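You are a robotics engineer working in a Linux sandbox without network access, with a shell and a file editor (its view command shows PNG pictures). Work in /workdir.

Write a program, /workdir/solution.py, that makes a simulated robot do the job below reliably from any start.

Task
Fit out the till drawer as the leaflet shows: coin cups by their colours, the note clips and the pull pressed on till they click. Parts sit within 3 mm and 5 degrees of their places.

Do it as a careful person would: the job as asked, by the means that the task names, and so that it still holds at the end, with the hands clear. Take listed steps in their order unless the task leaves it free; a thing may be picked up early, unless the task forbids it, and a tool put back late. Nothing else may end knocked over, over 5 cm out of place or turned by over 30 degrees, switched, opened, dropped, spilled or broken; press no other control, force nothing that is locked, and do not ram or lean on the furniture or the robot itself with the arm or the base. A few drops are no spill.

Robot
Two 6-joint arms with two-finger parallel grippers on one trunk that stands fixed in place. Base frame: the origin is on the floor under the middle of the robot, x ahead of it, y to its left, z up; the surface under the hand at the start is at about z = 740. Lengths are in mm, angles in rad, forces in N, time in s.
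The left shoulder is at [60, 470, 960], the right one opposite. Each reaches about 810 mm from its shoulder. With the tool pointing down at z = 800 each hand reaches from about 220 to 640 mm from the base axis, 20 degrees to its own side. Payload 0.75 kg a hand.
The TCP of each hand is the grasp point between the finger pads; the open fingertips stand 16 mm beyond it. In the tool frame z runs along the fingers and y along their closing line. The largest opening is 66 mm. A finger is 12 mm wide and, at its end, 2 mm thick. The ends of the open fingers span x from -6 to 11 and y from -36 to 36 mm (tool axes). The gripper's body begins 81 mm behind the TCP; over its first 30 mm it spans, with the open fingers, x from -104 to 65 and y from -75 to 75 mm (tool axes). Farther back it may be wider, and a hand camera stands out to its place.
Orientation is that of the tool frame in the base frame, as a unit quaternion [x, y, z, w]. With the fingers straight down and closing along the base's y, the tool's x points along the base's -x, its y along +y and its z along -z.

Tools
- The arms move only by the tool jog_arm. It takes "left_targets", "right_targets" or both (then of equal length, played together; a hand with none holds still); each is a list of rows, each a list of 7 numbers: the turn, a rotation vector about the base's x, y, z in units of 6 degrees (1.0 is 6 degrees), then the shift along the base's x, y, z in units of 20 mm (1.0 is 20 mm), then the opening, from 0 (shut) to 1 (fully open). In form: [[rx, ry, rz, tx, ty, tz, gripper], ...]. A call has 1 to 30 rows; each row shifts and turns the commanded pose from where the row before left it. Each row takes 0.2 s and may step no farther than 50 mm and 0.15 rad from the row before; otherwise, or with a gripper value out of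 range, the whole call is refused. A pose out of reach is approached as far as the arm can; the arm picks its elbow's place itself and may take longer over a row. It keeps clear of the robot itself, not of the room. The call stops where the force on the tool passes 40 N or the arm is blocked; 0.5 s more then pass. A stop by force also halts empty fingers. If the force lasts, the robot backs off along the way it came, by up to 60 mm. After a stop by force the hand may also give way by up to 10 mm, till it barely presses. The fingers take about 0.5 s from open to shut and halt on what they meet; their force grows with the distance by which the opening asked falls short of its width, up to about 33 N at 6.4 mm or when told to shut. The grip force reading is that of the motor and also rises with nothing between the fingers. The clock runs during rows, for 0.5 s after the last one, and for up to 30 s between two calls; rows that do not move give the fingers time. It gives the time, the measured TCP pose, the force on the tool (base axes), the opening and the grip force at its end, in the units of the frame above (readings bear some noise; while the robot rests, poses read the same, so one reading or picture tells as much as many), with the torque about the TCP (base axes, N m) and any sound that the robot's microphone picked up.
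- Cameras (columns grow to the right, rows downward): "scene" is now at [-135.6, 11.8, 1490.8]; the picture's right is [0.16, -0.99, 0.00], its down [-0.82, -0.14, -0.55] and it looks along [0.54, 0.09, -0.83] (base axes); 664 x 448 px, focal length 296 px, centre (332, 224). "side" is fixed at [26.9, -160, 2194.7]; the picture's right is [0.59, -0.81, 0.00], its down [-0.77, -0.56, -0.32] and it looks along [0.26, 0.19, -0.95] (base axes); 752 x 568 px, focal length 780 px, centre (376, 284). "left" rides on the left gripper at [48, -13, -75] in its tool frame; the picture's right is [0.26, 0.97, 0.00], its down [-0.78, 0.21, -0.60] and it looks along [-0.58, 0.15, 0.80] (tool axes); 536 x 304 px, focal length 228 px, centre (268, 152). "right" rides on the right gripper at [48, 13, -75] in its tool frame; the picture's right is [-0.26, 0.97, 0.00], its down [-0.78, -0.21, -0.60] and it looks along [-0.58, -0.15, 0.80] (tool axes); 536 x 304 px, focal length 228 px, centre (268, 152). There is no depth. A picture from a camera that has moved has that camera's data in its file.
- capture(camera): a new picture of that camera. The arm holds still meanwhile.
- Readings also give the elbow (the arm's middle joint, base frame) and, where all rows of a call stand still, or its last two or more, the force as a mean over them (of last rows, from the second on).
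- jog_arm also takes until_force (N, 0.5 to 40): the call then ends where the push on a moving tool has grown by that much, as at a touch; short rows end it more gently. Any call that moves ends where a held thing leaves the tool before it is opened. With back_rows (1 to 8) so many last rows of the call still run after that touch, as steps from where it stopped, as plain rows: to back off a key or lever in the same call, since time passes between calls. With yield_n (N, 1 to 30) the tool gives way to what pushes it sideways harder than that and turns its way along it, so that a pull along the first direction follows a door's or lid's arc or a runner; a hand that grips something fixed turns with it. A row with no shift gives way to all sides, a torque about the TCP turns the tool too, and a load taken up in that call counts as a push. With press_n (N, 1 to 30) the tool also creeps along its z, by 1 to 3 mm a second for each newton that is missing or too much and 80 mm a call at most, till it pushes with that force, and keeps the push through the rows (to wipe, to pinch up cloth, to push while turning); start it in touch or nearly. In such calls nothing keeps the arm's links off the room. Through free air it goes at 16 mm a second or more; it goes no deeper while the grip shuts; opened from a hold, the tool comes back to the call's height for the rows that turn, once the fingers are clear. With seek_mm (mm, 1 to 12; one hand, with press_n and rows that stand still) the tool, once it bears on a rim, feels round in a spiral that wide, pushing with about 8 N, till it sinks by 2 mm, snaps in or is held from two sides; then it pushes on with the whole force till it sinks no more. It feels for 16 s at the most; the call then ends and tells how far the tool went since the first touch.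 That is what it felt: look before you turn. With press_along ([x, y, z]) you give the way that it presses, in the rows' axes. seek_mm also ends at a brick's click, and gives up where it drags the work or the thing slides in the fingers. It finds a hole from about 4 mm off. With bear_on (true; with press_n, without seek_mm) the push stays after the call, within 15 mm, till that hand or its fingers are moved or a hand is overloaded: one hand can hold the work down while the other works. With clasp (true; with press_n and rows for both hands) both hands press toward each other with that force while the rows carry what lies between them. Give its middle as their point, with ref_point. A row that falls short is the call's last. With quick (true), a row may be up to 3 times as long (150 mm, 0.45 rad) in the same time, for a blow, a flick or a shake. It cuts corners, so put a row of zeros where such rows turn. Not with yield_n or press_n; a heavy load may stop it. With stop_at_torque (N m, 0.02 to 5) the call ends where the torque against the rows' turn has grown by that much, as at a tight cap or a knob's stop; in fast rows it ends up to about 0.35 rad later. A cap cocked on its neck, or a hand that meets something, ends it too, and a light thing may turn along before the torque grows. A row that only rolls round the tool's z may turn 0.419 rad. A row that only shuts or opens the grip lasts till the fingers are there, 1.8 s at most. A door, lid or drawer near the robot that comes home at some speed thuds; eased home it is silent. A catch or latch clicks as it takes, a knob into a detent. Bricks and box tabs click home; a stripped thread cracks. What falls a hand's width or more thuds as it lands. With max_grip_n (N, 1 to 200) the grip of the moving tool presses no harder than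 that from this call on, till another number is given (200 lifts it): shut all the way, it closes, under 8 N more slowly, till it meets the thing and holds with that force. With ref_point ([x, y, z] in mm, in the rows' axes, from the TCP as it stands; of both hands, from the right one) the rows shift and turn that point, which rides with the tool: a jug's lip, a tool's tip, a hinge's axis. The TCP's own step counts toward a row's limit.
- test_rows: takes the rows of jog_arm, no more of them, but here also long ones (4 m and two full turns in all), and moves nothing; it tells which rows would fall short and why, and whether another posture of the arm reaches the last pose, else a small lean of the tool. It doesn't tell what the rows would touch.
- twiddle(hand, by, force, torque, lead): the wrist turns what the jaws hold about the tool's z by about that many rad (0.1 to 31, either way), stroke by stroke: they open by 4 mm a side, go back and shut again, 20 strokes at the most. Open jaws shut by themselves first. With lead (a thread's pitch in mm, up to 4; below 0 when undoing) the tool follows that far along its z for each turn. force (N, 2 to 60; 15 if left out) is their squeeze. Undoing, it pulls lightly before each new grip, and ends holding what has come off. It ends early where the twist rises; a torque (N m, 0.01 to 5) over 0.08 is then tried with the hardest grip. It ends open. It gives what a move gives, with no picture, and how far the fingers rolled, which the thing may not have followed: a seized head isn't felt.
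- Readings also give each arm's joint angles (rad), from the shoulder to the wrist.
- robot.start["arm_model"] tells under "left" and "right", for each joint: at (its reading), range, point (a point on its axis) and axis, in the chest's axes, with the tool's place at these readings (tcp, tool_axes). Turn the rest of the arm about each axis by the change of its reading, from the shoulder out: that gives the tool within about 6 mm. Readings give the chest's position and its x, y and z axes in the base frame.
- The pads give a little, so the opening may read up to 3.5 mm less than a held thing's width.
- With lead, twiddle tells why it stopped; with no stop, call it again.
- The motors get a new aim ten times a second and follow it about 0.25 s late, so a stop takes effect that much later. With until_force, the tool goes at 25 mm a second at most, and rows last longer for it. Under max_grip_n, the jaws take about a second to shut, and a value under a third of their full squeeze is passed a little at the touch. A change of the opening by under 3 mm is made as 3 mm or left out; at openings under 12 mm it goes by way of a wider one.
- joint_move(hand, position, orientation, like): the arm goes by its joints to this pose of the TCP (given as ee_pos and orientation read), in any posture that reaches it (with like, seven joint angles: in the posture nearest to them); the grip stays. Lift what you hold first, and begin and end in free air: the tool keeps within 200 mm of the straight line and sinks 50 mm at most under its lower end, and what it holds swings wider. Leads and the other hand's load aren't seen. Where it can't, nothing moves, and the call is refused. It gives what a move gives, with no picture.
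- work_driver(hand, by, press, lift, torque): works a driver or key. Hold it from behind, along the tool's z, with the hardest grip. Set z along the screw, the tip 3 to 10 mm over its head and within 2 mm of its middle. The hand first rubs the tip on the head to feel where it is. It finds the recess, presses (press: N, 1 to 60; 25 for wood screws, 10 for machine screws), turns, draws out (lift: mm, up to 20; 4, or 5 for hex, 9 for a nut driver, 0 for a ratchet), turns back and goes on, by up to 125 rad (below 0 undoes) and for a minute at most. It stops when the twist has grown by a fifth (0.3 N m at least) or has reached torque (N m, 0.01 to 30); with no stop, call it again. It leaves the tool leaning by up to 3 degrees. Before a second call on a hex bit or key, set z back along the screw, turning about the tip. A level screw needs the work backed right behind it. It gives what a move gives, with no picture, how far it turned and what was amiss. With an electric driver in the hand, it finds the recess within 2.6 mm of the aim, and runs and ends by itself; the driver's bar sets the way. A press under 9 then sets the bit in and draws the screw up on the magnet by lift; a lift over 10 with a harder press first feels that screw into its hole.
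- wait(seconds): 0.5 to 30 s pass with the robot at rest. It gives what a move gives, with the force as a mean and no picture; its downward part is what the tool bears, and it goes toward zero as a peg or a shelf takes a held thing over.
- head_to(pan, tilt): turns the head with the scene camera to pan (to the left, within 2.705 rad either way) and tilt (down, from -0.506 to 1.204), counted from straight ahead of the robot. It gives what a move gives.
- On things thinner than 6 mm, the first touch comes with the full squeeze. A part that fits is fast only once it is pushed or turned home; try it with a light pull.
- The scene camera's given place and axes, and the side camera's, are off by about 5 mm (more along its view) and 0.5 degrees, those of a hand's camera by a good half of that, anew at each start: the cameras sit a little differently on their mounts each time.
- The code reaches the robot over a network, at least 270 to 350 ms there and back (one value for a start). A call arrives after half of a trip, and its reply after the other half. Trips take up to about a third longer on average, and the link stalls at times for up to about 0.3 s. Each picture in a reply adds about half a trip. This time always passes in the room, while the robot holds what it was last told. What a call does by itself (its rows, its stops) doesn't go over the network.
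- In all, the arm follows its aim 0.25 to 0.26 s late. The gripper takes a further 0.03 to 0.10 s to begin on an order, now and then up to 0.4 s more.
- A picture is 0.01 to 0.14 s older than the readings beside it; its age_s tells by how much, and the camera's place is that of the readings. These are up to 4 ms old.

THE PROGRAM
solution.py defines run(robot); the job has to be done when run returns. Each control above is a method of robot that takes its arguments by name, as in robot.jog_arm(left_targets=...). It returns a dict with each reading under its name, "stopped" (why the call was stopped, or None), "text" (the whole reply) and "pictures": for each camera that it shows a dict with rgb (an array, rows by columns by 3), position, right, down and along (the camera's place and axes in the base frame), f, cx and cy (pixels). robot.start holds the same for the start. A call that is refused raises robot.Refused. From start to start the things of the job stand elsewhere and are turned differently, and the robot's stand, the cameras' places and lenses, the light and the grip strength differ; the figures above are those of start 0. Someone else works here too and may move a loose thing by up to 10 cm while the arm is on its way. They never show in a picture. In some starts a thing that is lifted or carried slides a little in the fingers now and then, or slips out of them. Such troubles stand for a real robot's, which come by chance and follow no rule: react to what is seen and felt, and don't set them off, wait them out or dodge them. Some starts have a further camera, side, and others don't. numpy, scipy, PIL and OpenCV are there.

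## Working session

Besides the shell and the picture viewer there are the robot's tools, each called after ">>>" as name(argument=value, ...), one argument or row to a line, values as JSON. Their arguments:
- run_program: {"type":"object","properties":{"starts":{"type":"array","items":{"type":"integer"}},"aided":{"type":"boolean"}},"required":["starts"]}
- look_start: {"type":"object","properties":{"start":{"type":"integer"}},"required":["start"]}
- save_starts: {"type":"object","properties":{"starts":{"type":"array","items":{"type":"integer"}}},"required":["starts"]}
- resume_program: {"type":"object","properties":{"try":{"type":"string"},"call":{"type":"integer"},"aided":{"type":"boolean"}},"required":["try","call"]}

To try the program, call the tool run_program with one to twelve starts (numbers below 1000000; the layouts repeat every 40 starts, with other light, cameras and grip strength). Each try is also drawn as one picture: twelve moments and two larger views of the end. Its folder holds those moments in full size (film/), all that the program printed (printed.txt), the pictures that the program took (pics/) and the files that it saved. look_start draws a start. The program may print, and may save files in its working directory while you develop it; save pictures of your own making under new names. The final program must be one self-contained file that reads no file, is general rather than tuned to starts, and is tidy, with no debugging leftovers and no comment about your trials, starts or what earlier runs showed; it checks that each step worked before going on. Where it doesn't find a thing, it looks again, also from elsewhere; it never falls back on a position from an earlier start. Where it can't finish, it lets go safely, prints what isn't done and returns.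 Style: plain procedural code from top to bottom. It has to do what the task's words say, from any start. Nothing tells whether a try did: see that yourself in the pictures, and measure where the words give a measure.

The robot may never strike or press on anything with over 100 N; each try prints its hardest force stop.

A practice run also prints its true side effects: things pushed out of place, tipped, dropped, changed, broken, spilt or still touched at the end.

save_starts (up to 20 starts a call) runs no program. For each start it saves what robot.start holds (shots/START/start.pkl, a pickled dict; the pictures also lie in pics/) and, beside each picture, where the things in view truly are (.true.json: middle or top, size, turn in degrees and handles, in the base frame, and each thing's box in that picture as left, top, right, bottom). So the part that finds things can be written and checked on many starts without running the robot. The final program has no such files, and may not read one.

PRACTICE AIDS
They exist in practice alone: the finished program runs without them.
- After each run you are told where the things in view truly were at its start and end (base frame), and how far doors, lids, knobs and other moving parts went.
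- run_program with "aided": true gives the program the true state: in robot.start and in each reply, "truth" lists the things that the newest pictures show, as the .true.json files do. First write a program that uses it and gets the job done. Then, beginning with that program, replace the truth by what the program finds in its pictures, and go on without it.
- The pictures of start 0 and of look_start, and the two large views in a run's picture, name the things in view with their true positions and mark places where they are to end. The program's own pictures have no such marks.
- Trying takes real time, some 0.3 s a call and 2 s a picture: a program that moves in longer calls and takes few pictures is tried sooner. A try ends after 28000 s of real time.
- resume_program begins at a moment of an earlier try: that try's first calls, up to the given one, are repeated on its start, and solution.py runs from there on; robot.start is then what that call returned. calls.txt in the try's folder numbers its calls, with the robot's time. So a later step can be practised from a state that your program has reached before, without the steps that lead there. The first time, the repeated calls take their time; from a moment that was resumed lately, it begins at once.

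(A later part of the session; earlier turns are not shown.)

>>> run_program(
  starts=[180,183,191,192,193,194,195,196,197,198,199,200],
  aided=true,
)

```text
start 180: the program ran to its end; ended at 2143 s after 1057 calls; force stops 0; side effects: none; picture: runs/055_start180/film.png
truly, at the start (base frame, mm): till drawer box middle [421.0, -21.0, 767.0], turned -89.0 degrees; long divider middle [400.0, -268.0, 757.0], turned 4.0 degrees; long divider middle [402.0, -305.0, 757.0], turned 4.0 degrees; short divider middle [405.0, -343.0, 757.0], turned 4.0 degrees; short divider middle [408.0, -381.0, 757.0], turned 4.0 degrees; short divider middle [411.0, -419.0, 757.0], turned 4.0 degrees; oak front middle [396.0, -225.0, 767.0], turned -176.0 degrees; coin cup middle [199.0, 264.0, 760.0], turned 6.0 degrees; coin cup middle [261.0, 450.0, 760.0], turned -14.0 degrees; coin cup middle [341.0, 175.0, 760.0], turned -86.0 degrees; coin cup middle [342.0, 325.0, 760.0], turned -46.0 degrees; coin cup middle [327.0, 414.0, 760.0], turned 3.0 degrees; coin cup middle [269.0, 285.0, 760.0], turned -61.0 degrees; coin cup middle [229.0, 75.0, 760.0], turned -57.0 degrees; coin cup middle [444.0, 279.0, 760.0], turned -79.0 degrees; brass pull middle [249.0, -86.0, 748.0], turned -64.0 degrees
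truly, at the end (base frame, mm): till drawer box middle [448.0, -11.0, 767.0], turned -75.0 degrees; long divider middle [370.0, -31.0, 761.0], turned 105.0 degrees; long divider middle [424.0, -17.0, 761.0], turned -75.0 degrees; short divider middle [436.0, 61.0, 761.0], turned 15.0 degrees; short divider middle [454.0, -9.0, 761.0], turned 14.0 degrees; short divider middle [472.0, -79.0, 761.0], turned 14.0 degrees; oak front middle [347.0, -37.0, 771.0], turned -75.0 degrees; coin cup middle [383.0, 27.0, 768.0], turned 105.0 degrees; coin cup middle [373.0, 65.0, 768.0], turned -75.0 degrees; coin cup middle [365.0, 96.0, 768.0], turned -76.0 degrees; coin cup middle [401.0, -43.0, 768.0], turned 105.0 degrees; coin cup middle [391.0, -4.0, 768.0], turned -75.0 degrees; coin cup middle [409.0, -74.0, 768.0], turned 105.0 degrees; coin cup middle [419.0, -112.0, 768.0], turned 105.0 degrees; coin cup middle [428.0, -144.0, 768.0], turned -75.0 degrees; brass pull middle [334.0, -40.0, 771.0], turned 105.0 degrees
SURVEY t=146 b 4 d 3 d 2 d? 1 d? 3 d? 3 f 3 c 69 c 5 c 4 c 4 c 5 c 4 c 4 c 5 p 3 unknown: []
0:238 1:301 2:433 3:523 4:614 5:684 6:766 7:1033 8:1147 9:1222 10:1302 11:1404 12:1494 13:1606 14:1672 15:1743 16:1898 17:1984 18:2133

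start 183: the program ran to its end; ended at 2290 s after 1103 calls; force stops 1, the hardest at 45 N; side effects: none; picture: runs/055_start183/film.png
truly, at the start (base frame, mm): till drawer box middle [495.0, -129.0, 767.0], turned 169.0 degrees; long divider middle [427.0, -380.0, 757.0], turned -4.0 degrees; long divider middle [424.0, -418.0, 757.0], turned -4.0 degrees; short divider middle [422.0, -456.0, 757.0], turned -4.0 degrees; short divider middle [419.0, -493.0, 757.0], turned -4.0 degrees; short divider middle [417.0, -531.0, 757.0], turned -4.0 degrees; oak front middle [430.0, -337.0, 767.0], turned 176.0 degrees; coin cup middle [434.0, 250.0, 760.0], turned -84.0 degrees; coin cup middle [357.0, 323.0, 760.0], turned 165.0 degrees; coin cup middle [431.0, 61.0, 760.0], turned -55.0 degrees; coin cup middle [320.0, 172.0, 760.0], turned -89.0 degrees; coin cup middle [456.0, 361.0, 760.0], turned -163.0 degrees; coin cup middle [352.0, 243.0, 760.0], turned -71.0 degrees; coin cup middle [311.0, 93.0, 760.0], turned 23.0 degrees; coin cup middle [425.0, 188.0, 760.0], turned -101.0 degrees; brass pull middle [291.0, -18.0, 748.0], turned -92.0 degrees
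truly, at the end (base frame, mm): till drawer box middle [425.0, -120.0, 767.0], turned 166.0 degrees; long divider middle [430.0, -95.0, 761.0], turned -14.0 degrees; long divider middle [444.0, -41.0, 761.0], turned 166.0 degrees; short divider middle [493.0, -143.0, 761.0], turned -104.0 degrees; short divider middle [353.0, -108.0, 761.0], turned -104.0 degrees; short divider middle [423.0, -125.0, 761.0], turned -104.0 degrees; oak front middle [450.0, -18.0, 771.0], turned 166.0 degrees; coin cup middle [488.0, -81.0, 768.0], turned -14.0 degrees; coin cup middle [526.0, -90.0, 768.0], turned -14.0 degrees; coin cup middle [558.0, -98.0, 768.0], turned 166.0 degrees; coin cup middle [457.0, -73.0, 768.0], turned 166.0 degrees; coin cup middle [418.0, -63.0, 768.0], turned -14.0 degrees; coin cup middle [387.0, -55.0, 768.0], turned 166.0 degrees; coin cup middle [348.0, -46.0, 768.0], turned 166.0 degrees; coin cup middle [317.0, -38.0, 768.0], turned -14.0 degrees; brass pull middle [454.0, -5.0, 771.0], turned 166.0 degrees
SURVEY t=156 b 3 d 3 d 3 d? 2 d? 2 d? 1 f 3 c? 5 c 4 c 4 c 4 c 4 c 4 c 3 c 4 p 2 unknown: []
0:353 1:421 2:530 3:648 4:739 5:803 6:937 7:1081 8:1158 9:1243 10:1348 11:1431 12:1507 13:1579 14:1662 15:1766 16:1914 17:2195 18:2282

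start 191: the program ran to its end; ended at 2280 s after 1111 calls; force stops 0; side effects: none; picture: runs/055_start191/film.png
truly, at the start (base frame, mm): till drawer box middle [520.0, -126.0, 767.0], turned 4.0 degrees; long divider middle [464.0, -354.0, 757.0], turned 4.0 degrees; long divider middle [467.0, -392.0, 757.0], turned 4.0 degrees; short divider middle [469.0, -429.0, 757.0], turned 4.0 degrees; short divider middle [472.0, -467.0, 757.0], turned 4.0 degrees; short divider middle [474.0, -505.0, 757.0], turned 4.0 degrees; oak front middle [462.0, -311.0, 767.0], turned -176.0 degrees; coin cup middle [378.0, 241.0, 760.0], turned -80.0 degrees; coin cup middle [289.0, 323.0, 760.0], turned -74.0 degrees; coin cup middle [419.0, 62.0, 760.0], turned 119.0 degrees; coin cup middle [285.0, 171.0, 760.0], turned -101.0 degrees; coin cup middle [268.0, 417.0, 760.0], turned -68.0 degrees; coin cup middle [292.0, 245.0, 760.0], turned -124.0 degrees; coin cup middle [302.0, 57.0, 760.0], turned -168.0 degrees; coin cup middle [424.0, 147.0, 760.0], turned -148.0 degrees; brass pull middle [356.0, 38.0, 748.0], turned -85.0 degrees
truly, at the end (base frame, mm): till drawer box middle [432.0, -15.0, 767.0], turned -7.0 degrees; long divider middle [422.0, -95.0, 761.0], turned -7.0 degrees; long divider middle [429.0, -39.0, 761.0], turned -7.0 degrees; short divider middle [504.0, -18.0, 761.0], turned 83.0 degrees; short divider middle [361.0, 0.0, 761.0], turned 83.0 degrees; short divider middle [433.0, -9.0, 761.0], turned 83.0 degrees; oak front middle [420.0, -119.0, 771.0], turned -7.0 degrees; coin cup middle [302.0, -52.0, 768.0], turned -7.0 degrees; coin cup middle [373.0, -60.0, 768.0], turned 173.0 degrees; coin cup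 middle [334.0, -55.0, 768.0], turned -7.0 degrees; coin cup middle [445.0, -70.0, 768.0], turned -7.0 degrees; coin cup middle [406.0, -65.0, 768.0], turned 173.0 degrees; coin cup middle [478.0, -74.0, 768.0], turned -7.0 degrees; coin cup middle [550.0, -83.0, 768.0], turned -7.0 degrees; coin cup middle [517.0, -79.0, 768.0], turned 173.0 degrees; brass pull middle [418.0, -132.0, 771.0], turned 173.0 degrees
SURVEY t=139 b 4 d 6 d 6 d? 6 d? 7 d? 7 f? 4 c 5 c 5 c 3 c? 3 c 7 c 5 c 2 c 4 p 2 unknown: []
0:333 1:401 2:506 3:594 4:743 5:829 6:916 7:996 8:1144 9:1259 10:1372 11:1521 12:1660 13:1794 14:1859 15:1918 16:2034 17:2154 18:2271

start 192: the program ran to its end; ended at 2145 s after 1074 calls; force stops 0; side effects: none; picture: runs/055_start192/film.png
truly, at the start (base frame, mm): till drawer box middle [510.0, -25.0, 767.0], turned 90.0 degrees; long divider middle [502.0, -288.0, 757.0], turned 1.0 degrees; long divider middle [503.0, -326.0, 757.0], turned 1.0 degrees; short divider middle [503.0, -364.0, 757.0], turned 1.0 degrees; short divider middle [504.0, -402.0, 757.0], turned 1.0 degrees; short divider middle [504.0, -440.0, 757.0], turned 1.0 degrees; oak front middle [501.0, -245.0, 767.0], turned -179.0 degrees; coin cup middle [435.0, 317.0, 760.0], turned -7.0 degrees; coin cup middle [367.0, 402.0, 760.0], turned 85.0 degrees; coin cup middle [510.0, 192.0, 760.0], turned -125.0 degrees; coin cup middle [371.0, 237.0, 760.0], turned -85.0 degrees; coin cup middle [509.0, 408.0, 760.0], turned -112.0 degrees; coin cup middle [364.0, 306.0, 760.0], turned 92.0 degrees; coin cup middle [352.0, 181.0, 760.0], turned -79.0 degrees; coin cup middle [443.0, 252.0, 760.0], turned -98.0 degrees; brass pull middle [349.0, 35.0,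 748.0], turned -83.0 degrees
truly, at the end (base frame, mm): till drawer box middle [438.0, -21.0, 767.0], turned 90.0 degrees; long divider middle [519.0, -22.0, 761.0], turned 90.0 degrees; long divider middle [462.0, -21.0, 761.0], turned 90.0 degrees; short divider middle [432.0, -21.0, 761.0], turned 180.0 degrees; short divider middle [432.0, 51.0, 761.0], turned 180.0 degrees; short divider middle [431.0, -93.0, 761.0], turned 179.0 degrees; oak front middle [542.0, -21.0, 771.0], turned 90.0 degrees; coin cup middle [490.0, -146.0, 768.0], turned -90.0 degrees; coin cup middle [489.0, -113.0, 768.0], turned -90.0 degrees; coin cup middle [490.0, -74.0, 768.0], turned -91.0 degrees; coin cup middle [379.0, -52.0, 768.0], turned -99.0 degrees; coin cup middle [491.0, -42.0, 768.0], turned 90.0 degrees; coin cup middle [531.0, 188.0, 760.0], turned -84.0 degrees; coin cup middle [352.0, 181.0, 760.0], turned -79.0 degrees; coin cup middle [443.0, 252.0, 760.0], turned -98.0 degrees; brass pull middle [443.0, 451.0, 748.0], turned -59.0 degrees
SURVEY t=125 b 5 d 3 d 3 d? 3 d? 3 d? 4 f 3 c 5 c 6 c 5 c 5 c 6 c 5 c 4 c 6 p 4 unknown: []
0:279 1:348 2:447 3:552 4:671 5:900 6:1146 7:1254 8:1339 9!!:2141

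start 193: the program ran to its end; ended at 2734 s after 1277 calls; force stops 0; side effects: none; picture: runs/055_start193/film.png
truly, at the start (base frame, mm): till drawer box middle [613.0, -66.0, 767.0], turned 102.0 degrees; long divider middle [539.0, -322.0, 757.0], turned 0.0 degrees; long divider middle [539.0, -360.0, 757.0], turned 0.0 degrees; short divider middle [548.0, -398.0, 757.0], turned 0.0 degrees; short divider middle [539.0, -436.0, 757.0], turned 0.0 degrees; short divider middle [539.0, -474.0, 757.0], turned 0.0 degrees; oak front middle [539.0, -279.0, 767.0], turned -180.0 degrees; coin cup middle [528.0, 287.0, 760.0], turned 122.0 degrees; coin cup middle [427.0, 381.0, 760.0], turned 91.0 degrees; coin cup middle [502.0, 151.0, 760.0], turned -94.0 degrees; coin cup middle [399.0, 192.0, 760.0], turned -78.0 degrees; coin cup middle [513.0, 421.0, 760.0], turned 139.0 degrees; coin cup middle [397.0, 288.0, 760.0], turned -58.0 degrees; coin cup middle [405.0, 16.0, 760.0], turned 116.0 degrees; coin cup middle [394.0, 134.0, 760.0], turned -105.0 degrees; brass pull middle [421.0, -71.0, 748.0], turned -99.0 degrees
truly, at the end (base frame, mm): till drawer box middle [478.0, 167.0, 767.0], turned 91.0 degrees; long divider middle [559.0, 169.0, 761.0], turned -89.0 degrees; long divider middle [503.0, 168.0, 761.0], turned 91.0 degrees; short divider middle [473.0, 95.0, 761.0], turned -179.0 degrees; short divider middle [472.0, 167.0, 761.0], turned -179.0 degrees; short divider middle [470.0, 239.0, 761.0], turned -179.0 degrees; oak front middle [583.0, 170.0, 771.0], turned 91.0 degrees; coin cup middle [532.0, 76.0, 768.0], turned 91.0 degrees; coin cup middle [532.0, 116.0, 768.0], turned 91.0 degrees; coin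 cup middle [533.0, 44.0, 768.0], turned 91.0 degrees; coin cup middle [530.0, 188.0, 768.0], turned -89.0 degrees; coin cup middle [530.0, 221.0, 768.0], turned 91.0 degrees; coin cup middle [531.0, 149.0, 768.0], turned -89.0 degrees; coin cup middle [529.0, 260.0, 768.0], turned 91.0 degrees; coin cup middle [528.0, 293.0, 768.0], turned -89.0 degrees; brass pull middle [596.0, 170.0, 771.0], turned 91.0 degrees
SURVEY t=190 b 6 d 4 d 3 d? 4 d? 3 d 3 f 4 c 8 c 8 c 6 c 6 c 9 c 7 c 5 c 7 p 5 unknown: []
0:468 1:664 2:766 3:875 4:1001 5:1156 6:1327 7:1426 8:1531 9:1657 10:1737 11:1861 12:1933 13:2023 14:2119 15:2217 16:2352 17:2524 18:2685

start 194: the program ran to its end; ended at 1854 s after 912 calls; force stops 0; side effects: none; picture: runs/055_start194/film.png
truly, at the start (base frame, mm): till drawer box middle [443.0, -34.0, 767.0], turned -99.0 degrees; long divider middle [355.0, -265.0, 757.0], turned -7.0 degrees; long divider middle [351.0, -303.0, 757.0], turned -7.0 degrees; short divider middle [347.0, -341.0, 757.0], turned -7.0 degrees; short divider middle [342.0, -378.0, 757.0], turned -7.0 degrees; short divider middle [338.0, -416.0, 757.0], turned -7.0 degrees; oak front middle [360.0, -222.0, 767.0], turned 173.0 degrees; coin cup middle [404.0, 336.0, 760.0], turned 108.0 degrees; coin cup middle [332.0, 354.0, 760.0], turned 20.0 degrees; coin cup middle [384.0, 221.0, 760.0], turned -105.0 degrees; coin cup middle [278.0, 254.0, 760.0], turned -101.0 degrees; coin cup middle [415.0, 423.0, 760.0], turned 54.0 degrees; coin cup middle [266.0, 352.0, 760.0], turned 149.0 degrees; coin cup middle [229.0, 165.0, 760.0], turned 173.0 degrees; coin cup middle [357.0, 276.0, 760.0], turned -98.0 degrees; brass pull middle [277.0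, 100.0, 748.0], turned -89.0 degrees
truly, at the end (base frame, mm): till drawer box middle [419.0, -6.0, 767.0], turned -121.0 degrees; long divider middle [398.0, 6.0, 761.0], turned 59.0 degrees; long divider middle [350.0, 35.0, 761.0], turned 59.0 degrees; short divider middle [387.0, -71.0, 761.0], turned -31.0 degrees; short divider middle [424.0, -9.0, 761.0], turned -31.0 degrees; short divider middle [461.0, 53.0, 761.0], turned -31.0 degrees; oak front middle [329.0, 47.0, 771.0], turned -121.0 degrees; coin cup middle [420.0, 100.0, 768.0], turned 59.0 degrees; coin cup middle [437.0, 128.0, 768.0], turned -121.0 degrees; coin cup middle [400.0, 66.0, 768.0], turned -121.0 degrees; coin cup middle [363.0, 4.0, 768.0], turned -121.0 degrees; coin cup middle [347.0, -24.0, 768.0], turned -121.0 degrees; coin cup middle [384.0, 39.0, 768.0], turned 59.0 degrees; coin cup middle [310.0, -86.0, 768.0], turned -121.0 degrees; coin cup middle [326.0, -58.0, 768.0], turned 59.0 degrees; brass pull middle [318.0, 54.0, 771.0], turned -121.0 degrees
SURVEY t=152 b 3 d? 2 d 2 d? 3 d? 3 d? 3 f? 3 c 4 c 5 c 4 c 3 c 5 c 4 c 2 c 4 p 2 unknown: []
0:278 1:362 2:495 3:626 4:712 5:787 6:892 7:959 8:1025 9:1090 10:1157 11:1248 12:1357 13:1434 14:1505 15:1578 16:1668 17:1769 18:1844

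start 195: the program ran to its end; ended at 2002 s after 975 calls; force stops 0; side effects: none; picture: runs/055_start195/film.png
truly, at the start (base frame, mm): till drawer box middle [500.0, -4.0, 767.0], turned 103.0 degrees; long divider middle [400.0, -247.0, 757.0], turned 0.0 degrees; long divider middle [400.0, -285.0, 757.0], turned 0.0 degrees; short divider middle [400.0, -323.0, 757.0], turned 0.0 degrees; short divider middle [400.0, -361.0, 757.0], turned 0.0 degrees; short divider middle [400.0, -399.0, 757.0], turned 0.0 degrees; oak front middle [400.0, -204.0, 767.0], turned -180.0 degrees; coin cup middle [293.0, 225.0, 760.0], turned -79.0 degrees; coin cup middle [254.0, 412.0, 760.0], turned -106.0 degrees; coin cup middle [309.0, 144.0, 760.0], turned 95.0 degrees; coin cup middle [282.0, 294.0, 760.0], turned -69.0 degrees; coin cup middle [388.0, 447.0, 760.0], turned -112.0 degrees; coin cup middle [369.0, 383.0, 760.0], turned -97.0 degrees; coin cup middle [274.0, 52.0, 760.0], turned 52.0 degrees; coin cup middle [376.0, 276.0, 760.0], turned -89.0 degrees; brass pull middle [270.0, -34.0, 748.0], turned -87.0 degrees
truly, at the end (base frame, mm): till drawer box middle [401.0, 29.0, 767.0], turned 120.0 degrees; long divider middle [472.0, 69.0, 761.0], turned -60.0 degrees; long divider middle [423.0, 41.0, 761.0], turned -60.0 degrees; short divider middle [432.0, -36.0, 761.0], turned -150.0 degrees; short divider middle [396.0, 26.0, 761.0], turned -150.0 degrees; short divider middle [360.0, 88.0, 761.0], turned -150.0 degrees; oak front middle [492.0, 82.0, 771.0], turned 120.0 degrees; coin cup middle [493.0, -24.0, 768.0], turned 120.0 degrees; coin cup middle [473.0, 10.0, 768.0], turned -60.0 degrees; coin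 cup middle [509.0, -52.0, 768.0], turned -60.0 degrees; coin cup middle [457.0, 38.0, 768.0], turned 120.0 degrees; coin cup middle [437.0, 73.0, 768.0], turned 120.0 degrees; coin cup middle [421.0, 101.0, 768.0], turned -60.0 degrees; coin cup middle [386.0, 162.0, 768.0], turned 120.0 degrees; coin cup middle [401.0, 134.0, 768.0], turned -60.0 degrees; brass pull middle [503.0, 88.0, 771.0], turned 120.0 degrees
SURVEY t=141 b 3 d 4 d 4 d 4 d? 4 d? 4 f 4 c 4 c 3 c 3 c 3 c 2 c 3 c 3 c 2 p 3 unknown: []
0:397 1:456 2:544 3:647 4:774 5:876 6:961 7:1070 8:1151 9:1248 10:1329 11:1397 12:1466 13:1535 14:1603 15:1693 16:1762 17:1859 18:1990

start 196: the program ran to its end; ended at 1949 s after 977 calls; force stops 0; side effects: none; picture: runs/055_start196/film.png
truly, at the start (base frame, mm): till drawer box middle [477.0, -20.0, 767.0], turned -79.0 degrees; long divider middle [476.0, -251.0, 757.0], turned 5.0 degrees; long divider middle [479.0, -289.0, 757.0], turned 5.0 degrees; short divider middle [482.0, -326.0, 757.0], turned 5.0 degrees; short divider middle [485.0, -364.0, 757.0], turned 5.0 degrees; short divider middle [488.0, -402.0, 757.0], turned 5.0 degrees; oak front middle [472.0, -208.0, 767.0], turned -175.0 degrees; coin cup middle [438.0, 358.0, 760.0], turned 85.0 degrees; coin cup middle [269.0, 471.0, 760.0], turned 92.0 degrees; coin cup middle [369.0, 207.0, 760.0], turned -70.0 degrees; coin cup middle [283.0, 297.0, 760.0], turned -79.0 degrees; coin cup middle [381.0, 433.0, 760.0], turned -161.0 degrees; coin cup middle [287.0, 366.0, 760.0], turned 120.0 degrees; coin cup middle [296.0, 179.0, 760.0], turned -33.0 degrees; coin cup middle [381.0, 288.0, 760.0], turned 15.0 degrees; brass pull middle [304.0, 0.0,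 748.0], turned -87.0 degrees
truly, at the end (base frame, mm): till drawer box middle [404.0, -26.0, 767.0], turned -84.0 degrees; long divider middle [324.0, -35.0, 761.0], turned 96.0 degrees; long divider middle [379.0, -29.0, 761.0], turned 96.0 degrees; short divider middle [402.0, 46.0, 761.0], turned 6.0 degrees; short divider middle [410.0, -25.0, 761.0], turned 6.0 degrees; short divider middle [418.0, -97.0, 761.0], turned 6.0 degrees; oak front middle [300.0, -38.0, 771.0], turned -84.0 degrees; coin cup middle [341.0, 60.0, 768.0], turned 96.0 degrees; coin cup middle [345.0, 21.0, 768.0], turned 96.0 degrees; coin cup middle [337.0, 92.0, 768.0], turned -84.0 degrees; coin cup middle [357.0, -83.0, 768.0], turned 96.0 degrees; coin cup middle [349.0, -12.0, 768.0], turned 96.0 degrees; coin cup middle [353.0, -51.0, 768.0], turned -84.0 degrees; coin cup middle [361.0, -123.0, 768.0], turned 96.0 degrees; coin cup middle [365.0, -155.0, 768.0], turned -84.0 degrees; brass pull middle [287.0, -40.0, 771.0], turned -84.0 degrees
SURVEY t=126 b 5 d 7 d 8 d? 7 d? 7 d? 8 f? 6 c 7 c 6 c 5 c 4 c 6 c 5 c 5 c 6 p 5 unknown: []
0:259 1:338 2:431 3:534 4:613 5:698 6:772 7:840 8:915 9:986 10:1060 11:1144 12:1216 13:1343 14:1454 15:1588 16:1674 17:1789 18:1938

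start 197: the program ran to its end; ended at 1946 s after 951 calls; force stops 0; side effects: none; picture: runs/055_start197/film.png
truly, at the start (base frame, mm): till drawer box middle [514.0, -41.0, 767.0], turned -85.0 degrees; long divider middle [511.0, -280.0, 757.0], turned 5.0 degrees; long divider middle [514.0, -318.0, 757.0], turned 5.0 degrees; short divider middle [517.0, -356.0, 757.0], turned 5.0 degrees; short divider middle [520.0, -393.0, 757.0], turned 5.0 degrees; short divider middle [523.0, -431.0, 757.0], turned 5.0 degrees; oak front middle [507.0, -237.0, 767.0], turned -175.0 degrees; coin cup middle [458.0, 324.0, 760.0], turned -165.0 degrees; coin cup middle [307.0, 399.0, 760.0], turned 109.0 degrees; coin cup middle [401.0, 181.0, 760.0], turned -53.0 degrees; coin cup middle [339.0, 251.0, 760.0], turned -93.0 degrees; coin cup middle [510.0, 484.0, 760.0], turned 113.0 degrees; coin cup middle [385.0, 344.0, 760.0], turned 32.0 degrees; coin cup middle [324.0, 181.0, 760.0], turned 42.0 degrees; coin cup middle [455.0, 254.0, 760.0], turned -78.0 degrees; brass pull middle [348.0, 87.0, 748.0], turned -92.0 degrees
truly, at the end (base frame, mm): till drawer box middle [486.0, -17.0, 767.0], turned -65.0 degrees; long divider middle [412.0, -51.0, 761.0], turned 115.0 degrees; long divider middle [463.0, -27.0, 761.0], turned 115.0 degrees; short divider middle [490.0, -14.0, 761.0], turned 25.0 degrees; short divider middle [460.0, 51.0, 761.0], turned 25.0 degrees; short divider middle [521.0, -80.0, 761.0], turned 25.0 degrees; oak front middle [390.0, -61.0, 771.0], turned -65.0 degrees; coin cup middle [398.0, 45.0, 768.0], turned 115.0 degrees; coin cup middle [415.0, 9.0, 768.0], turned -65.0 degrees; coin cup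 middle [385.0, 74.0, 768.0], turned -65.0 degrees; coin cup middle [428.0, -20.0, 768.0], turned -65.0 degrees; coin cup middle [445.0, -56.0, 768.0], turned 115.0 degrees; coin cup middle [458.0, -86.0, 768.0], turned -65.0 degrees; coin cup middle [489.0, -152.0, 768.0], turned -65.0 degrees; coin cup middle [475.0, -122.0, 768.0], turned -65.0 degrees; brass pull middle [378.0, -66.0, 771.0], turned 115.0 degrees
SURVEY t=161 b 3 d 4 d 4 d? 5 d? 5 d? 6 f? 3 c 3 c 2 c 2 c 2 c 5 c 3 c 1 c 2 p 1 unknown: []
0:291 1:351 2:456 3:556 4:647 5:721 6:806 7:878 8:959 9:1027 10:1110 11:1189 12:1302 13:1376 14:1437 15:1499 16:1629 17:1830 18:1936

start 198: the program ran to its end; ended at 2132 s after 988 calls; force stops 0; side effects: none; picture: runs/055_start198/film.png
truly, at the start (base frame, mm): till drawer box middle [470.0, -80.0, 767.0], turned -86.0 degrees; long divider middle [437.0, -338.0, 757.0], turned 1.0 degrees; long divider middle [438.0, -376.0, 757.0], turned 1.0 degrees; short divider middle [439.0, -414.0, 757.0], turned 1.0 degrees; short divider middle [440.0, -452.0, 757.0], turned 1.0 degrees; short divider middle [441.0, -490.0, 757.0], turned 1.0 degrees; oak front middle [436.0, -295.0, 767.0], turned -179.0 degrees; coin cup middle [364.0, 271.0, 760.0], turned -117.0 degrees; coin cup middle [259.0, 420.0, 760.0], turned 41.0 degrees; coin cup middle [379.0, 118.0, 760.0], turned 107.0 degrees; coin cup middle [277.0, 171.0, 760.0], turned 97.0 degrees; coin cup middle [394.0, 405.0, 760.0], turned 159.0 degrees; coin cup middle [287.0, 302.0, 760.0], turned -70.0 degrees; coin cup middle [296.0, 46.0, 760.0], turned 0.0 degrees; coin cup middle [384.0, 182.0, 760.0], turned -109.0 degrees; brass pull middle [275.0, -159.0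, 748.0], turned -102.0 degrees
truly, at the end (base frame, mm): till drawer box middle [430.0, -74.0, 767.0], turned -70.0 degrees; long divider middle [354.0, -101.0, 761.0], turned 110.0 degrees; long divider middle [406.0, -82.0, 761.0], turned 110.0 degrees; short divider middle [460.0, -139.0, 761.0], turned 20.0 degrees; short divider middle [435.0, -71.0, 761.0], turned 20.0 degrees; short divider middle [411.0, -4.0, 761.0], turned 20.0 degrees; oak front middle [332.0, -110.0, 771.0], turned -70.0 degrees; coin cup middle [348.0, -6.0, 768.0], turned -70.0 degrees; coin cup middle [362.0, -42.0, 768.0], turned 110.0 degrees; coin cup middle [337.0, 25.0, 768.0], turned 110.0 degrees; coin cup middle [373.0, -73.0, 768.0], turned 110.0 degrees; coin cup middle [386.0, -110.0, 768.0], turned -70.0 degrees; coin cup middle [397.0, -140.0, 768.0], turned 110.0 degrees; coin cup middle [412.0, -178.0, 768.0], turned -70.0 degrees; coin cup middle [423.0, -209.0, 768.0], turned 110.0 degrees; brass pull middle [319.0, -115.0, 771.0], turned -70.0 degrees
SURVEY t=189 b 8 d 10 d 10 d? 10 d 11 d 11 f 9 c 5 c 3 c 4 c 4 c 4 c 3 c 5 c 5 p 8 unknown: []
0:333 1:421 2:505 3:594 4:697 5:773 6:852 7:920 8:994 9:1072 10:1200 11:1421 12:1564 13:1673 14:1740 15:1847 16:1938 17:2048 18:2122

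start 199: the program ran to its end; ended at 2022 s after 1013 calls; force stops 0; side effects: none; picture: runs/055_start199/film.png
truly, at the start (base frame, mm): till drawer box middle [506.0, -18.0, 767.0], turned -100.0 degrees; long divider middle [451.0, -260.0, 757.0], turned 2.0 degrees; long divider middle [452.0, -298.0, 757.0], turned 2.0 degrees; short divider middle [454.0, -336.0, 757.0], turned 2.0 degrees; short divider middle [456.0, -374.0, 757.0], turned 2.0 degrees; short divider middle [457.0, -412.0, 757.0], turned 2.0 degrees; oak front middle [449.0, -217.0, 767.0], turned -178.0 degrees; coin cup middle [382.0, 332.0, 760.0], turned -79.0 degrees; coin cup middle [284.0, 453.0, 760.0], turned -15.0 degrees; coin cup middle [490.0, 249.0, 760.0], turned -29.0 degrees; coin cup middle [295.0, 268.0, 760.0], turned -73.0 degrees; coin cup middle [403.0, 441.0, 760.0], turned 167.0 degrees; coin cup middle [290.0, 367.0, 760.0], turned 175.0 degrees; coin cup middle [346.0, 183.0, 760.0], turned -89.0 degrees; coin cup middle [418.0, 202.0, 760.0], turned -100.0 degrees; brass pull middle [292.0, 2.0, 748.0], turned -93.0 degrees
truly, at the end (base frame, mm): till drawer box middle [414.0, -6.0, 767.0], turned -86.0 degrees; long divider middle [333.0, -12.0, 761.0], turned 94.0 degrees; long divider middle [389.0, -8.0, 761.0], turned 94.0 degrees; short divider middle [415.0, 66.0, 761.0], turned 4.0 degrees; short divider middle [420.0, -6.0, 761.0], turned 4.0 degrees; short divider middle [425.0, -78.0, 761.0], turned 4.0 degrees; oak front middle [310.0, -14.0, 771.0], turned -86.0 degrees; coin cup middle [357.0, 42.0, 768.0], turned -86.0 degrees; coin cup middle [354.0, 81.0, 768.0], turned -86.0 degrees; coin cup middle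 [352.0, 114.0, 768.0], turned -86.0 degrees; coin cup middle [364.0, -62.0, 768.0], turned 94.0 degrees; coin cup middle [359.0, 10.0, 768.0], turned 94.0 degrees; coin cup middle [362.0, -29.0, 768.0], turned -86.0 degrees; coin cup middle [370.0, -134.0, 768.0], turned -86.0 degrees; coin cup middle [367.0, -102.0, 768.0], turned -86.0 degrees; brass pull middle [296.0, -15.0, 771.0], turned 94.0 degrees
SURVEY t=143 b 2 d 2 d 2 d? 2 d 2 d? 3 f 2 c 3 c 4 c 4 c 3 c 4 c 4 c 3 c 3 p 3 unknown: []
0:339 1:406 2:534 3:620 4:705 5:774 6:872 7:937 8:1001 9:1068 10:1162 11:1241 12:1327 13:1408 14:1520 15:1643 16:1740 17:1828 18:2012

start 200: the program ran to its end; ended at 2368 s after 1179 calls; force stops 0; side effects: none; picture: runs/055_start200/film.png
truly, at the start (base frame, mm): till drawer box middle [541.0, -10.0, 767.0], turned -89.0 degrees; long divider middle [445.0, -248.0, 757.0], turned -5.0 degrees; long divider middle [441.0, -286.0, 757.0], turned -5.0 degrees; short divider middle [438.0, -324.0, 757.0], turned -5.0 degrees; short divider middle [434.0, -362.0, 757.0], turned -5.0 degrees; short divider middle [430.0, -400.0, 757.0], turned -5.0 degrees; oak front middle [449.0, -205.0, 767.0], turned 175.0 degrees; coin cup middle [412.0, 365.0, 760.0], turned -59.0 degrees; coin cup middle [412.0, 497.0, 760.0], turned 122.0 degrees; coin cup middle [333.0, 151.0, 760.0], turned -86.0 degrees; coin cup middle [351.0, 301.0, 760.0], turned -64.0 degrees; coin cup middle [493.0, 420.0, 760.0], turned -150.0 degrees; coin cup middle [331.0, 374.0, 760.0], turned 58.0 degrees; coin cup middle [360.0, 232.0, 760.0], turned -104.0 degrees; coin cup middle [452.0, 216.0, 760.0], turned -107.0 degrees; brass pull middle [346.0, 53.0, 748.0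], turned -91.0 degrees
truly, at the end (base frame, mm): till drawer box middle [426.0, 14.0, 767.0], turned -102.0 degrees; long divider middle [401.0, 20.0, 761.0], turned 78.0 degrees; long divider middle [346.0, 32.0, 761.0], turned 78.0 degrees; short divider middle [446.0, 84.0, 761.0], turned -12.0 degrees; short divider middle [431.0, 13.0, 761.0], turned -12.0 degrees; short divider middle [416.0, -57.0, 761.0], turned -12.0 degrees; oak front middle [323.0, 36.0, 771.0], turned -102.0 degrees; coin cup middle [393.0, 115.0, 768.0], turned -102.0 degrees; coin cup middle [384.0, 77.0, 768.0], turned 78.0 degrees; coin cup middle [400.0, 147.0, 768.0], turned -102.0 degrees; coin cup middle [377.0, 45.0, 768.0], turned -102.0 degrees; coin cup middle [369.0, 7.0, 768.0], turned 78.0 degrees; coin cup middle [362.0, -25.0, 768.0], turned 78.0 degrees; coin cup middle [347.0, -96.0, 768.0], turned 78.0 degrees; coin cup middle [354.0, -63.0, 768.0], turned 78.0 degrees; brass pull middle [310.0, 39.0, 771.0], turned 78.0 degrees
SURVEY t=138 b 2 d 3 d 4 d? 4 d? 3 d? 4 f 4 c 1 c 1 c 2 c 1 c 2 c 2 c 1 c 2 p 2 unknown: []
0:362 1:429 2:556 3:647 4:788 5:1040 6:1199 7:1266 8:1365 9:1436 10:1513 11:1645 12:1735 13:1832 14:1908 15:2021 16:2118 17:2218 18:2358
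```

```bash
cd /workdir/dev && grep -n "STEP" ../runs/055_start192/trace.txt | cut -c1-80; grep -v " fit \|way round\|finds" ../runs/055_start192/trace.txt | awk '$2>=1339' | cut -c1-200 | head -150
```

```text
160:60 125 STEP -2 note clip cpu 22 real 201
213:108 220 STEP 0 long divider cpu 35 real 341
260:138 279 STEP 1 long divider cpu 37 real 429
315:175 348 STEP 2 short divider cpu 39 real 540
406:223 447 STEP 3 short divider cpu 42 real 712
519:276 552 STEP 4 short divider cpu 46 real 887
661:339 671 STEP 5 front cpu 51 real 1098
1022:472 900 STEP 6 red cup cpu 60 real 1542
1215:593 1146 STEP 7 red cup cpu 67 real 1854
1309:645 1254 STEP 8 red cup cpu 70 real 2033
1411:685 1339 STEP 9 yellow cup cpu 72 real 2159
2595:1072 2141 STEP -1 pull cpu 123 real 3640
685 1339 RESULT red cup True False [-0.62 -0.78  0.13] [-0.41 -0.45  0.65]
685 1339     truth after till drawer box [-2.9  3.2 -0. ] 90.0 0
685 1339     truth after long divider [-2.7  3.8  0.2] 90.0 0
685 1339     truth after long divider [-1.9  3.   0.5] 90.0 0
685 1339     truth after short divider [-2.8  2.4 -0.4] 180.0 0
685 1339     truth after short divider [-2.7  2.8 -0.5] 180.0 0
685 1339     truth after short divider [-2.1  3.   0. ] 179.0 0
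685 1339     truth after oak front [-2.2  3.5  0.2] 90.0 90
685 1339     truth after coin cup [-2.9  4.3  0.6] -90.0 0
685 1339     truth after coin cup [-1.4  3.2 -0. ] -90.0 0
685 1339     truth after coin cup [-2.5  3.   0.4] -91.0 0
685 1339 STEP 9 yellow cup cpu 72 real 2159
685 1339 pick cost 5.22 ['yellow cup', 'left'] [np.int64(271), 13]
692 1352 closed left yellow cup 49 48.2
693 1354 direct [3.27  inf]
693 1354 change 15.78 12.12
695 1362 MARK DROP [488. -37. 839.]
697 1365 TROUBLE a part slipped out of the fingers
701 1375   detect yellow cup 0.49 [486. -42. 793.] True
703 1381   unconfirmed yellow cup False 0.24
710 1395   detect yellow cup 0.46 [339. 314. 797.] True
712 1398   unconfirmed yellow cup False 0.05
712 1398   detect yellow cup 0.5 [364. 300. 792.] True
714 1403   confirmed yellow cup 0.74
714 1403 pick cost 5.25 ['yellow cup', 'left'] [np.int64(271), 13]
721 1418 closed left yellow cup 49 48.2
722 1420 direct [3.47  inf]
722 1420 change 15.75 12.1
727 1433 doubt 0.59
729 1437 aim [ 3.74 -2.25 50.14] [ 4.07 -1.81 50.72]
731 1440 aim [ 3.88  1.04 40.29] [ 3.99  1.11 40.34]
733 1443 aim [ 2.97 -0.74 41.7 ] [ 3.15 -0.5  41.88]
733 1443     truth before till drawer box [-3.5  3.  -0. ] 90.0 0
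733 1443     truth before long divider [-3.3  3.7  0.1] 90.0 0
733 1443     truth before long divider [-2.5  2.8  0.5] 90.0 0
733 1443     truth before short divider [-3.4  2.2 -0.4] 179.0 0
733 1443     truth before short divider [-3.3  2.6 -0.5] 180.0 0
733 1443     truth before short divider [-2.6  2.8  0. ] 179.0 0
733 1443     truth before oak front [-2.8  3.4  0.2] 90.0 90
733 1443     truth before coin cup [-3.3  4.1  0.6] -90.0 0
733 1443     truth before coin cup [-1.9  3.  -0. ] -90.0 0
733 1443     truth before coin cup [-1.9  2.9  0.4] -91.0 0
733 1443     truth before coin cup [ -1.9 -30.1   0.4] 89.0 0
733 1443     truth before coin cup [-2.9  2.5 -0.3] -90.0 0
736 1458 pressed 40.18 [-5.9, 5.5, 6.4]
737 1458 height [-2.79 -1.01 39.07] [-2.12 -0.86 39.77]
737 1458     truth pressed till drawer box [-3.4  3.1 -0. ] 90.0 0
737 1458     truth pressed long divider [-3.2  3.9  0.1] 90.0 0
737 1458     truth pressed long divider [-2.4  2.9  0.5] 90.0 0
737 1458     truth pressed short divider [-3.3  2.3 -0.4] 179.0 0
737 1458     truth pressed short divider [-3.3  2.6 -0.5] 180.0 0
737 1458     truth pressed short divider [-2.4  2.9  0. ] 179.0 0
737 1458     truth pressed oak front [-2.6  3.6  0.2] 90.0 90
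737 1458     truth pressed coin cup [-3.   4.2  0.6] -90.0 0
737 1458     truth pressed coin cup [-1.6  3.2 -0. ] -90.0 0
737 1458     truth pressed coin cup [-1.7  3.   0.4] -91.0 0
737 1458     truth pressed coin cup [ -1.7 -29.    0.4] 90.0 0
737 1458     truth pressed coin cup [-2.4  3.1 -0.6] -90.0 0
739 1460 pressed 44.09 None
740 1460 height [-2.84  0.83 43.1 ] [-1.54  1.28 43.98]
740 1460     truth pressed till drawer box [-3.5  3.4 -0. ] 90.0 0
740 1460     truth pressed long divider [-3.3  4.5  0.1] 90.0 0
740 1460     truth pressed long divider [-2.5  3.3  0.5] 90.0 0
740 1460     truth pressed short divider [-3.4  2.6 -0.4] 179.0 0
740 1460     truth pressed short divider [-3.6  3.  -0.5] 180.0 0
740 1460     truth pressed short divider [-2.3  3.2  0. ] 179.0 0
740 1460     truth pressed oak front [-2.7  4.2  0.2] 90.0 90
740 1460     truth pressed coin cup [-2.8  4.7  0.6] -90.0 0
740 1460     truth pressed coin cup [-1.5  3.7 -0. ] -90.0 0
740 1460     truth pressed coin cup [-1.6  3.5  0.4] -91.0 0
740 1460     truth pressed coin cup [ -1.6 -28.5   0.4] 90.0 0
740 1460     truth pressed coin cup [-2.4  2.9 -0.5] -91.0 1
740 1460 TROUBLE the yellow cup does not go in beside its mate
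745 1470 RESULT red cup True False [-2.61 -1.94 -0.81] [-1.31 -0.22  2.13]
745 1470     truth after till drawer box [-3.2  2.9 -0. ] 90.0 0
745 1470     truth after long divider [-3.   3.5  0.1] 90.0 0
745 1470     truth after long divider [-2.2  2.7  0.5] 90.0 0
745 1470     truth after short divider [-3.1  2.1 -0.4] 179.0 0
745 1470     truth after short divider [-3.   2.5 -0.5] 180.0 0
745 1470     truth after short divider [-2.3  2.7  0. ] 179.0 0
745 1470     truth after oak front [-2.4  3.2  0.2] 90.0 90
745 1470     truth after coin cup [-3.1  4.   0.6] -90.0 0
745 1470     truth after coin cup [-1.6  2.9 -0. ] -90.0 0
745 1470     truth after coin cup [-1.2  1.3  0.6] -91.0 0
745 1470     truth after coin cup [ -1.2 -30.7   0.6] 90.0 0
745 1470     truth after coin cup [-3.1  2.1 -0.1] -90.0 1
752 1491 pushed [-2.7, -0.6, 10.0]
761 1505 RESULT red cup True False [-0.85 -0.56 -0.61] [1.25 1.23 2.56]
761 1505     truth after till drawer box [-3.2  2.8 -0. ] 90.0 0
761 1505     truth after long divider [-2.9  3.6  0.1] 90.0 0
761 1505     truth after long divider [-2.2  2.6  0.5] 90.0 0
761 1505     truth after short divider [-3.1  2.  -0.4] 180.0 0
761 1505     truth after short divider [-3.1  2.4 -0.5] 180.0 0
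761 1505     truth after short divider [-2.2  2.6  0. ] 179.0 0
761 1505     truth after oak front [-2.4  3.3  0.2] 90.0 90
761 1505     truth after coin cup [-2.8  4.   0.6] -90.0 0
761 1505     truth after coin cup [-1.4  2.9  0. ] -90.0 0
761 1505     truth after coin cup [-2.5  3.5  1. ] -91.0 0
761 1505     truth after coin cup [ -2.5 -30.5   1. ] 90.0 0
761 1505     truth after coin cup [-4.7  3.5 -1.1] 29.0 45
767 1521 pushed [-5.0, -3.6, 9.5]
776 1534 RESULT red cup True False [-1.01  1.31  0.93] [0.79 1.59 2.28]
776 1534     truth after till drawer box [-3.2  2.7 -0. ] 90.0 0
776 1534     truth after long divider [-3.   2.5  0.1] 90.0 0
776 1534     truth after long divider [-2.2  2.5  0.5] 90.0 0
776 1534     truth after short divider [-3.1  1.8 -0.4] 180.0 0
776 1534     truth after short divider [-3.1  2.2 -0.5] 180.0 0
776 1534     truth after short divider [-2.2  2.4  0. ] 179.0 0
776 1534     truth after oak front [-2.4  3.2  0.2] 90.0 90
776 1534     truth after coin cup [-2.8  3.8  0.6] -90.0 0
776 1534     truth after coin cup [-1.4  2.8  0. ] -90.0 0
776 1534     truth after coin cup [-3.6  3.   1.6] -91.0 0
776 1534     truth after coin cup [ -3.6 -31.    1.6] 90.0 0
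776 1534     truth after coin cup [-4.8  3.5 -1.1] 29.0 45
776 1534 direct [3.65  inf]
776 1534 change 15.76 12.11
781 1546 doubt 0.68
783 1550 doubt 0.45
786 1554 aim [ 3.35 -2.73 45.97] [ 4.22 -2.1  46.33]
789 1558 aim [ 2.98 -0.01 42.62] [ 3.23  0.27 42.92]
789 1558     truth before till drawer box [-3.3  2.5 -0. ] 90.0 0
789 1558     truth before long divider [-3.1  2.3  0.1] 90.0 0
789 1558     truth before long divider [-2.3  2.3  0.5] 90.0 0
789 1558     truth before short divider [-3.2  1.6 -0.4] 180.0 0
789 1558     truth before short divider [-3.2  2.  -0.5] 180.0 0
789 1558     truth before short divider [-2.3  2.3 -0. ] 179.0 0
789 1558     truth before oak front [-2.5  2.9  0.2] 90.0 90
789 1558     truth before coin cup [-3.   3.6  0.6] -90.0 0
789 1558     truth before coin cup [-1.6  2.5 -0. ] -90.0 0
789 1558     truth before coin cup [-3.7  2.8  1.6] -91.0 0
789 1558     truth before coin cup [ -3.7 -31.2   1.6] 90.0 0
789 1558     truth before coin cup [-2.4  2.1 -0.3] -90.0 1
792 1573 pressed 40.0 [-5.7, 6.8, 6.4]
794 1573 height [-0.59 -3.8  39.54] [-0.06 -3.44 39.98]
794 1573     truth pressed till drawer box [-3.2  2.4 -0. ] 90.0 0
794 1573     truth pressed long divider [-3.   2.1  0.1] 90.0 0
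794 1573     truth pressed long divider [-2.2  2.2  0.5] 90.0 0
794 1573     truth pressed short divider [-3.1  1.6 -0.4] 180.0 0
794 1573     truth pressed short divider [-3.1  1.9 -0.5] 180.0 0
794 1573     truth pressed short divider [-2.3  2.2 -0. ] 179.0 0
794 1573     truth pressed oak front [-2.4  2.8  0.2] 90.0 90
794 1573     truth pressed coin cup [-2.9  3.5  0.6] -90.0 0
794 1573     truth pressed coin cup [-1.5  2.4 -0. ] -90.0 0
794 1573     truth pressed coin cup [-3.7  2.6  1.6] -91.0 0
794 1573     truth pressed coin cup [ -4.7 -29.4   1.6] 90.0 0
794 1573     truth pressed coin cup [-2.6  2.5 -0.3] -90.0 0
796 1576 pressed 44.35 None
798 1576 height [-0.26 -2.05 43.51] [ 0.53 -1.8  44.24]
798 1576     truth pressed till drawer box [-3.3  2.5 -0. ] 90.0 0
798 1576     truth pressed long divider [-3.1  2.2  0.1] 90.0 0
```

```bash
cd /workdir/dev && grep -v "truth" ../runs/055_start192/trace.txt | awk '$1>=695 && $1<=714' | cut -c1-200 | grep -v "fit . box\|fit . rail\|fit . rack" | head -70; python3 ov.py 055_start192 2 1.3 701 703 710 714
```

```text
695 1362 MARK DROP [488. -37. 839.]
697 1365 TROUBLE a part slipped out of the fingers
699 1370   finds scene {}
701 1375     fit r grey cup  n18 s0.59 w0.57 u0 d0.2 
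701 1375     fit r grey cup again n18 s0.58 w0.57 u0 d0.3 
701 1375     fit r note clip  n116 s0.68 w0.58 u1 d0.4 
701 1375     fit r note clip  n70 s0.63 w0.49 u0 d0.2 
701 1375     fit r note clip again n70 s0.62 w0.49 u0 d0.3 
701 1375     fit r note clip again n75 s0.61 w0.50 u1 d3.3 
701 1375   finds right {}
701 1375   finds right {'yellow cup': [0.59, 0.57, 0.49, 0.42]}
701 1375     fit r yellow cup  n77 s0.63 w0.36 u0 d2.2 
701 1375     fit r yellow cup again n70 s0.59 w0.53 u1 d5.5 
701 1375     fit r yellow cup again n83 s0.67 w0.54 u0 d2.8 
701 1375   way round yellow cup [  0.   -2.5 -20.2  10.3   4.    6.6   8.8  12.2  -0.9   7.7  -1.1] [  0.   -2.5 -20.2  10.3   4.    6.6   8.8  12.2  -0.9   7.7  -1.1]
701 1375     fit r yellow cup  n106 s0.30 w0.17 u3 d8.1 BAD
701 1375     fit r yellow cup again n89 s0.58 w0.50 u5 d24.3 
701 1375     fit r yellow cup again n110 s0.57 w0.45 u8 d20.0 
701 1375   way round yellow cup [12.5  4.4 19.9 15.2 15.6 10.4 22.9  6.2 20.1 23.8 23.5] [12.5  4.4 19.9 15.2 15.6 10.4 22.9  6.2 20.1 23.8 23.5]
701 1375   detect yellow cup 0.49 [486. -42. 793.] True
703 1381     fit r yellow cup  n106 s0.28 w0.21 u1 d1.4 BAD
703 1381     fit r yellow cup again n106 s0.33 w0.23 u1 d2.4 BAD
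703 1381     fit r yellow cup again n104 s0.42 w0.29 u5 d5.2 BAD
703 1381   unconfirmed yellow cup False 0.24
703 1381   finds right {'yellow cup': [0.56, 0.56, 0.37, 0.35]}
706 1388   finds left {}
706 1388   finds left {'yellow cup': []}
708 1391     fit l note clip  n60 s0.76 w0.74 u2 d1.4 
708 1391   finds left {}
708 1391   finds left {'yellow cup': []}
710 1395     fit l yellow cup  n32 s0.70 w0.59 u0 d0.2 
710 1395     fit l yellow cup  n145 s0.66 w0.64 u1 d0.3 
710 1395     fit l grey cup  n59 s0.57 w0.46 u8 d3.2 
710 1395     fit l grey cup again n59 s0.58 w0.48 u3 d3.3 
710 1395     fit l grey cup again n59 s0.57 w0.46 u0 d3.3 
710 1395     fit l grey cup  n133 s0.69 w0.68 u0 d0.2 
710 1395     fit l note clip  n82 s0.75 w0.68 u1 d0.3 
710 1395     fit l note clip  n92 s0.75 w0.70 u2 d0.6 
710 1395     fit l note clip  n108 s0.75 w0.70 u0 d0.1 
710 1395     fit l note clip  n48 s0.78 w0.74 u1 d0.3 
710 1395     fit l pull  n104 s0.77 w0.73 u1 d1.0 
710 1395   finds left {}
710 1395   finds left {'yellow cup': [0.74, 0.66, 0.46, 0.41]}
710 1395     fit l yellow cup  n95 s0.51 w0.41 u0 d0.3 
710 1395     fit l yellow cup again n109 s0.53 w0.43 u0 d0.4 
710 1395     fit l yellow cup again n108 s0.55 w0.44 u0 d0.7 
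710 1395   way round yellow cup [ 0.   5.6  2.  -0.4 11.1  5.   5.3  5.2  2.4 -0.5  5. ] [ 0.   5.6  2.  -0.4 11.1  5.   5.3  5.2  2.4 -0.5  5. ]
710 1395   detect yellow cup 0.46 [339. 314. 797.] True
712 1398     fit l yellow cup  n108 s0.02 w0.01 u0 d0.4 BAD
712 1398     fit l yellow cup again n83 s0.09 w0.08 u6 d12.7 BAD
712 1398     fit l yellow cup again n94 s0.18 w0.09 u4 d9.7 BAD
712 1398   unconfirmed yellow cup False 0.05
712 1398   finds left {'yellow cup': [0.72, 0.6, 0.5, 0.45]}
712 1398     fit l yellow cup  n55 s0.60 w0.55 u7 d11.4 
712 1398     fit l yellow cup again n50 s0.55 w0.41 u0 d2.4 
712 1398   way round yellow cup [  0.   -5.8 -17.6   3.1  -2.2  15.3   3.3   3.2   4.9   2.1  -8.6] [  0.   -5.8 -17.6   3.1  -2.2  15.3   3.3   3.2   4.9   2.1  -8.6]
712 1398     fit l yellow cup  n115 s0.79 w0.75 u25 d31.9 
712 1398     fit l yellow cup again n93 s0.80 w0.75 u17 d33.4 
712 1398   way round yellow cup [23.8 41.7 41.7 41.3 36.1 33.  43.5 54.4 45.8 44.  49.9] [23.8 41.7 41.7 41.3 36.1 33.  43.5 54.4 45.8 44.  49.9]
712 1398   detect yellow cup 0.5 [364. 300. 792.] True
714 1403     fit l yellow cup  n123 s0.72 w0.66 u10 d1.7 
714 1403   confirmed yellow cup 0.74
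714 1403 pick cost 5.25 ['yellow cup', 'left'] [np.int64(271), 13]
```

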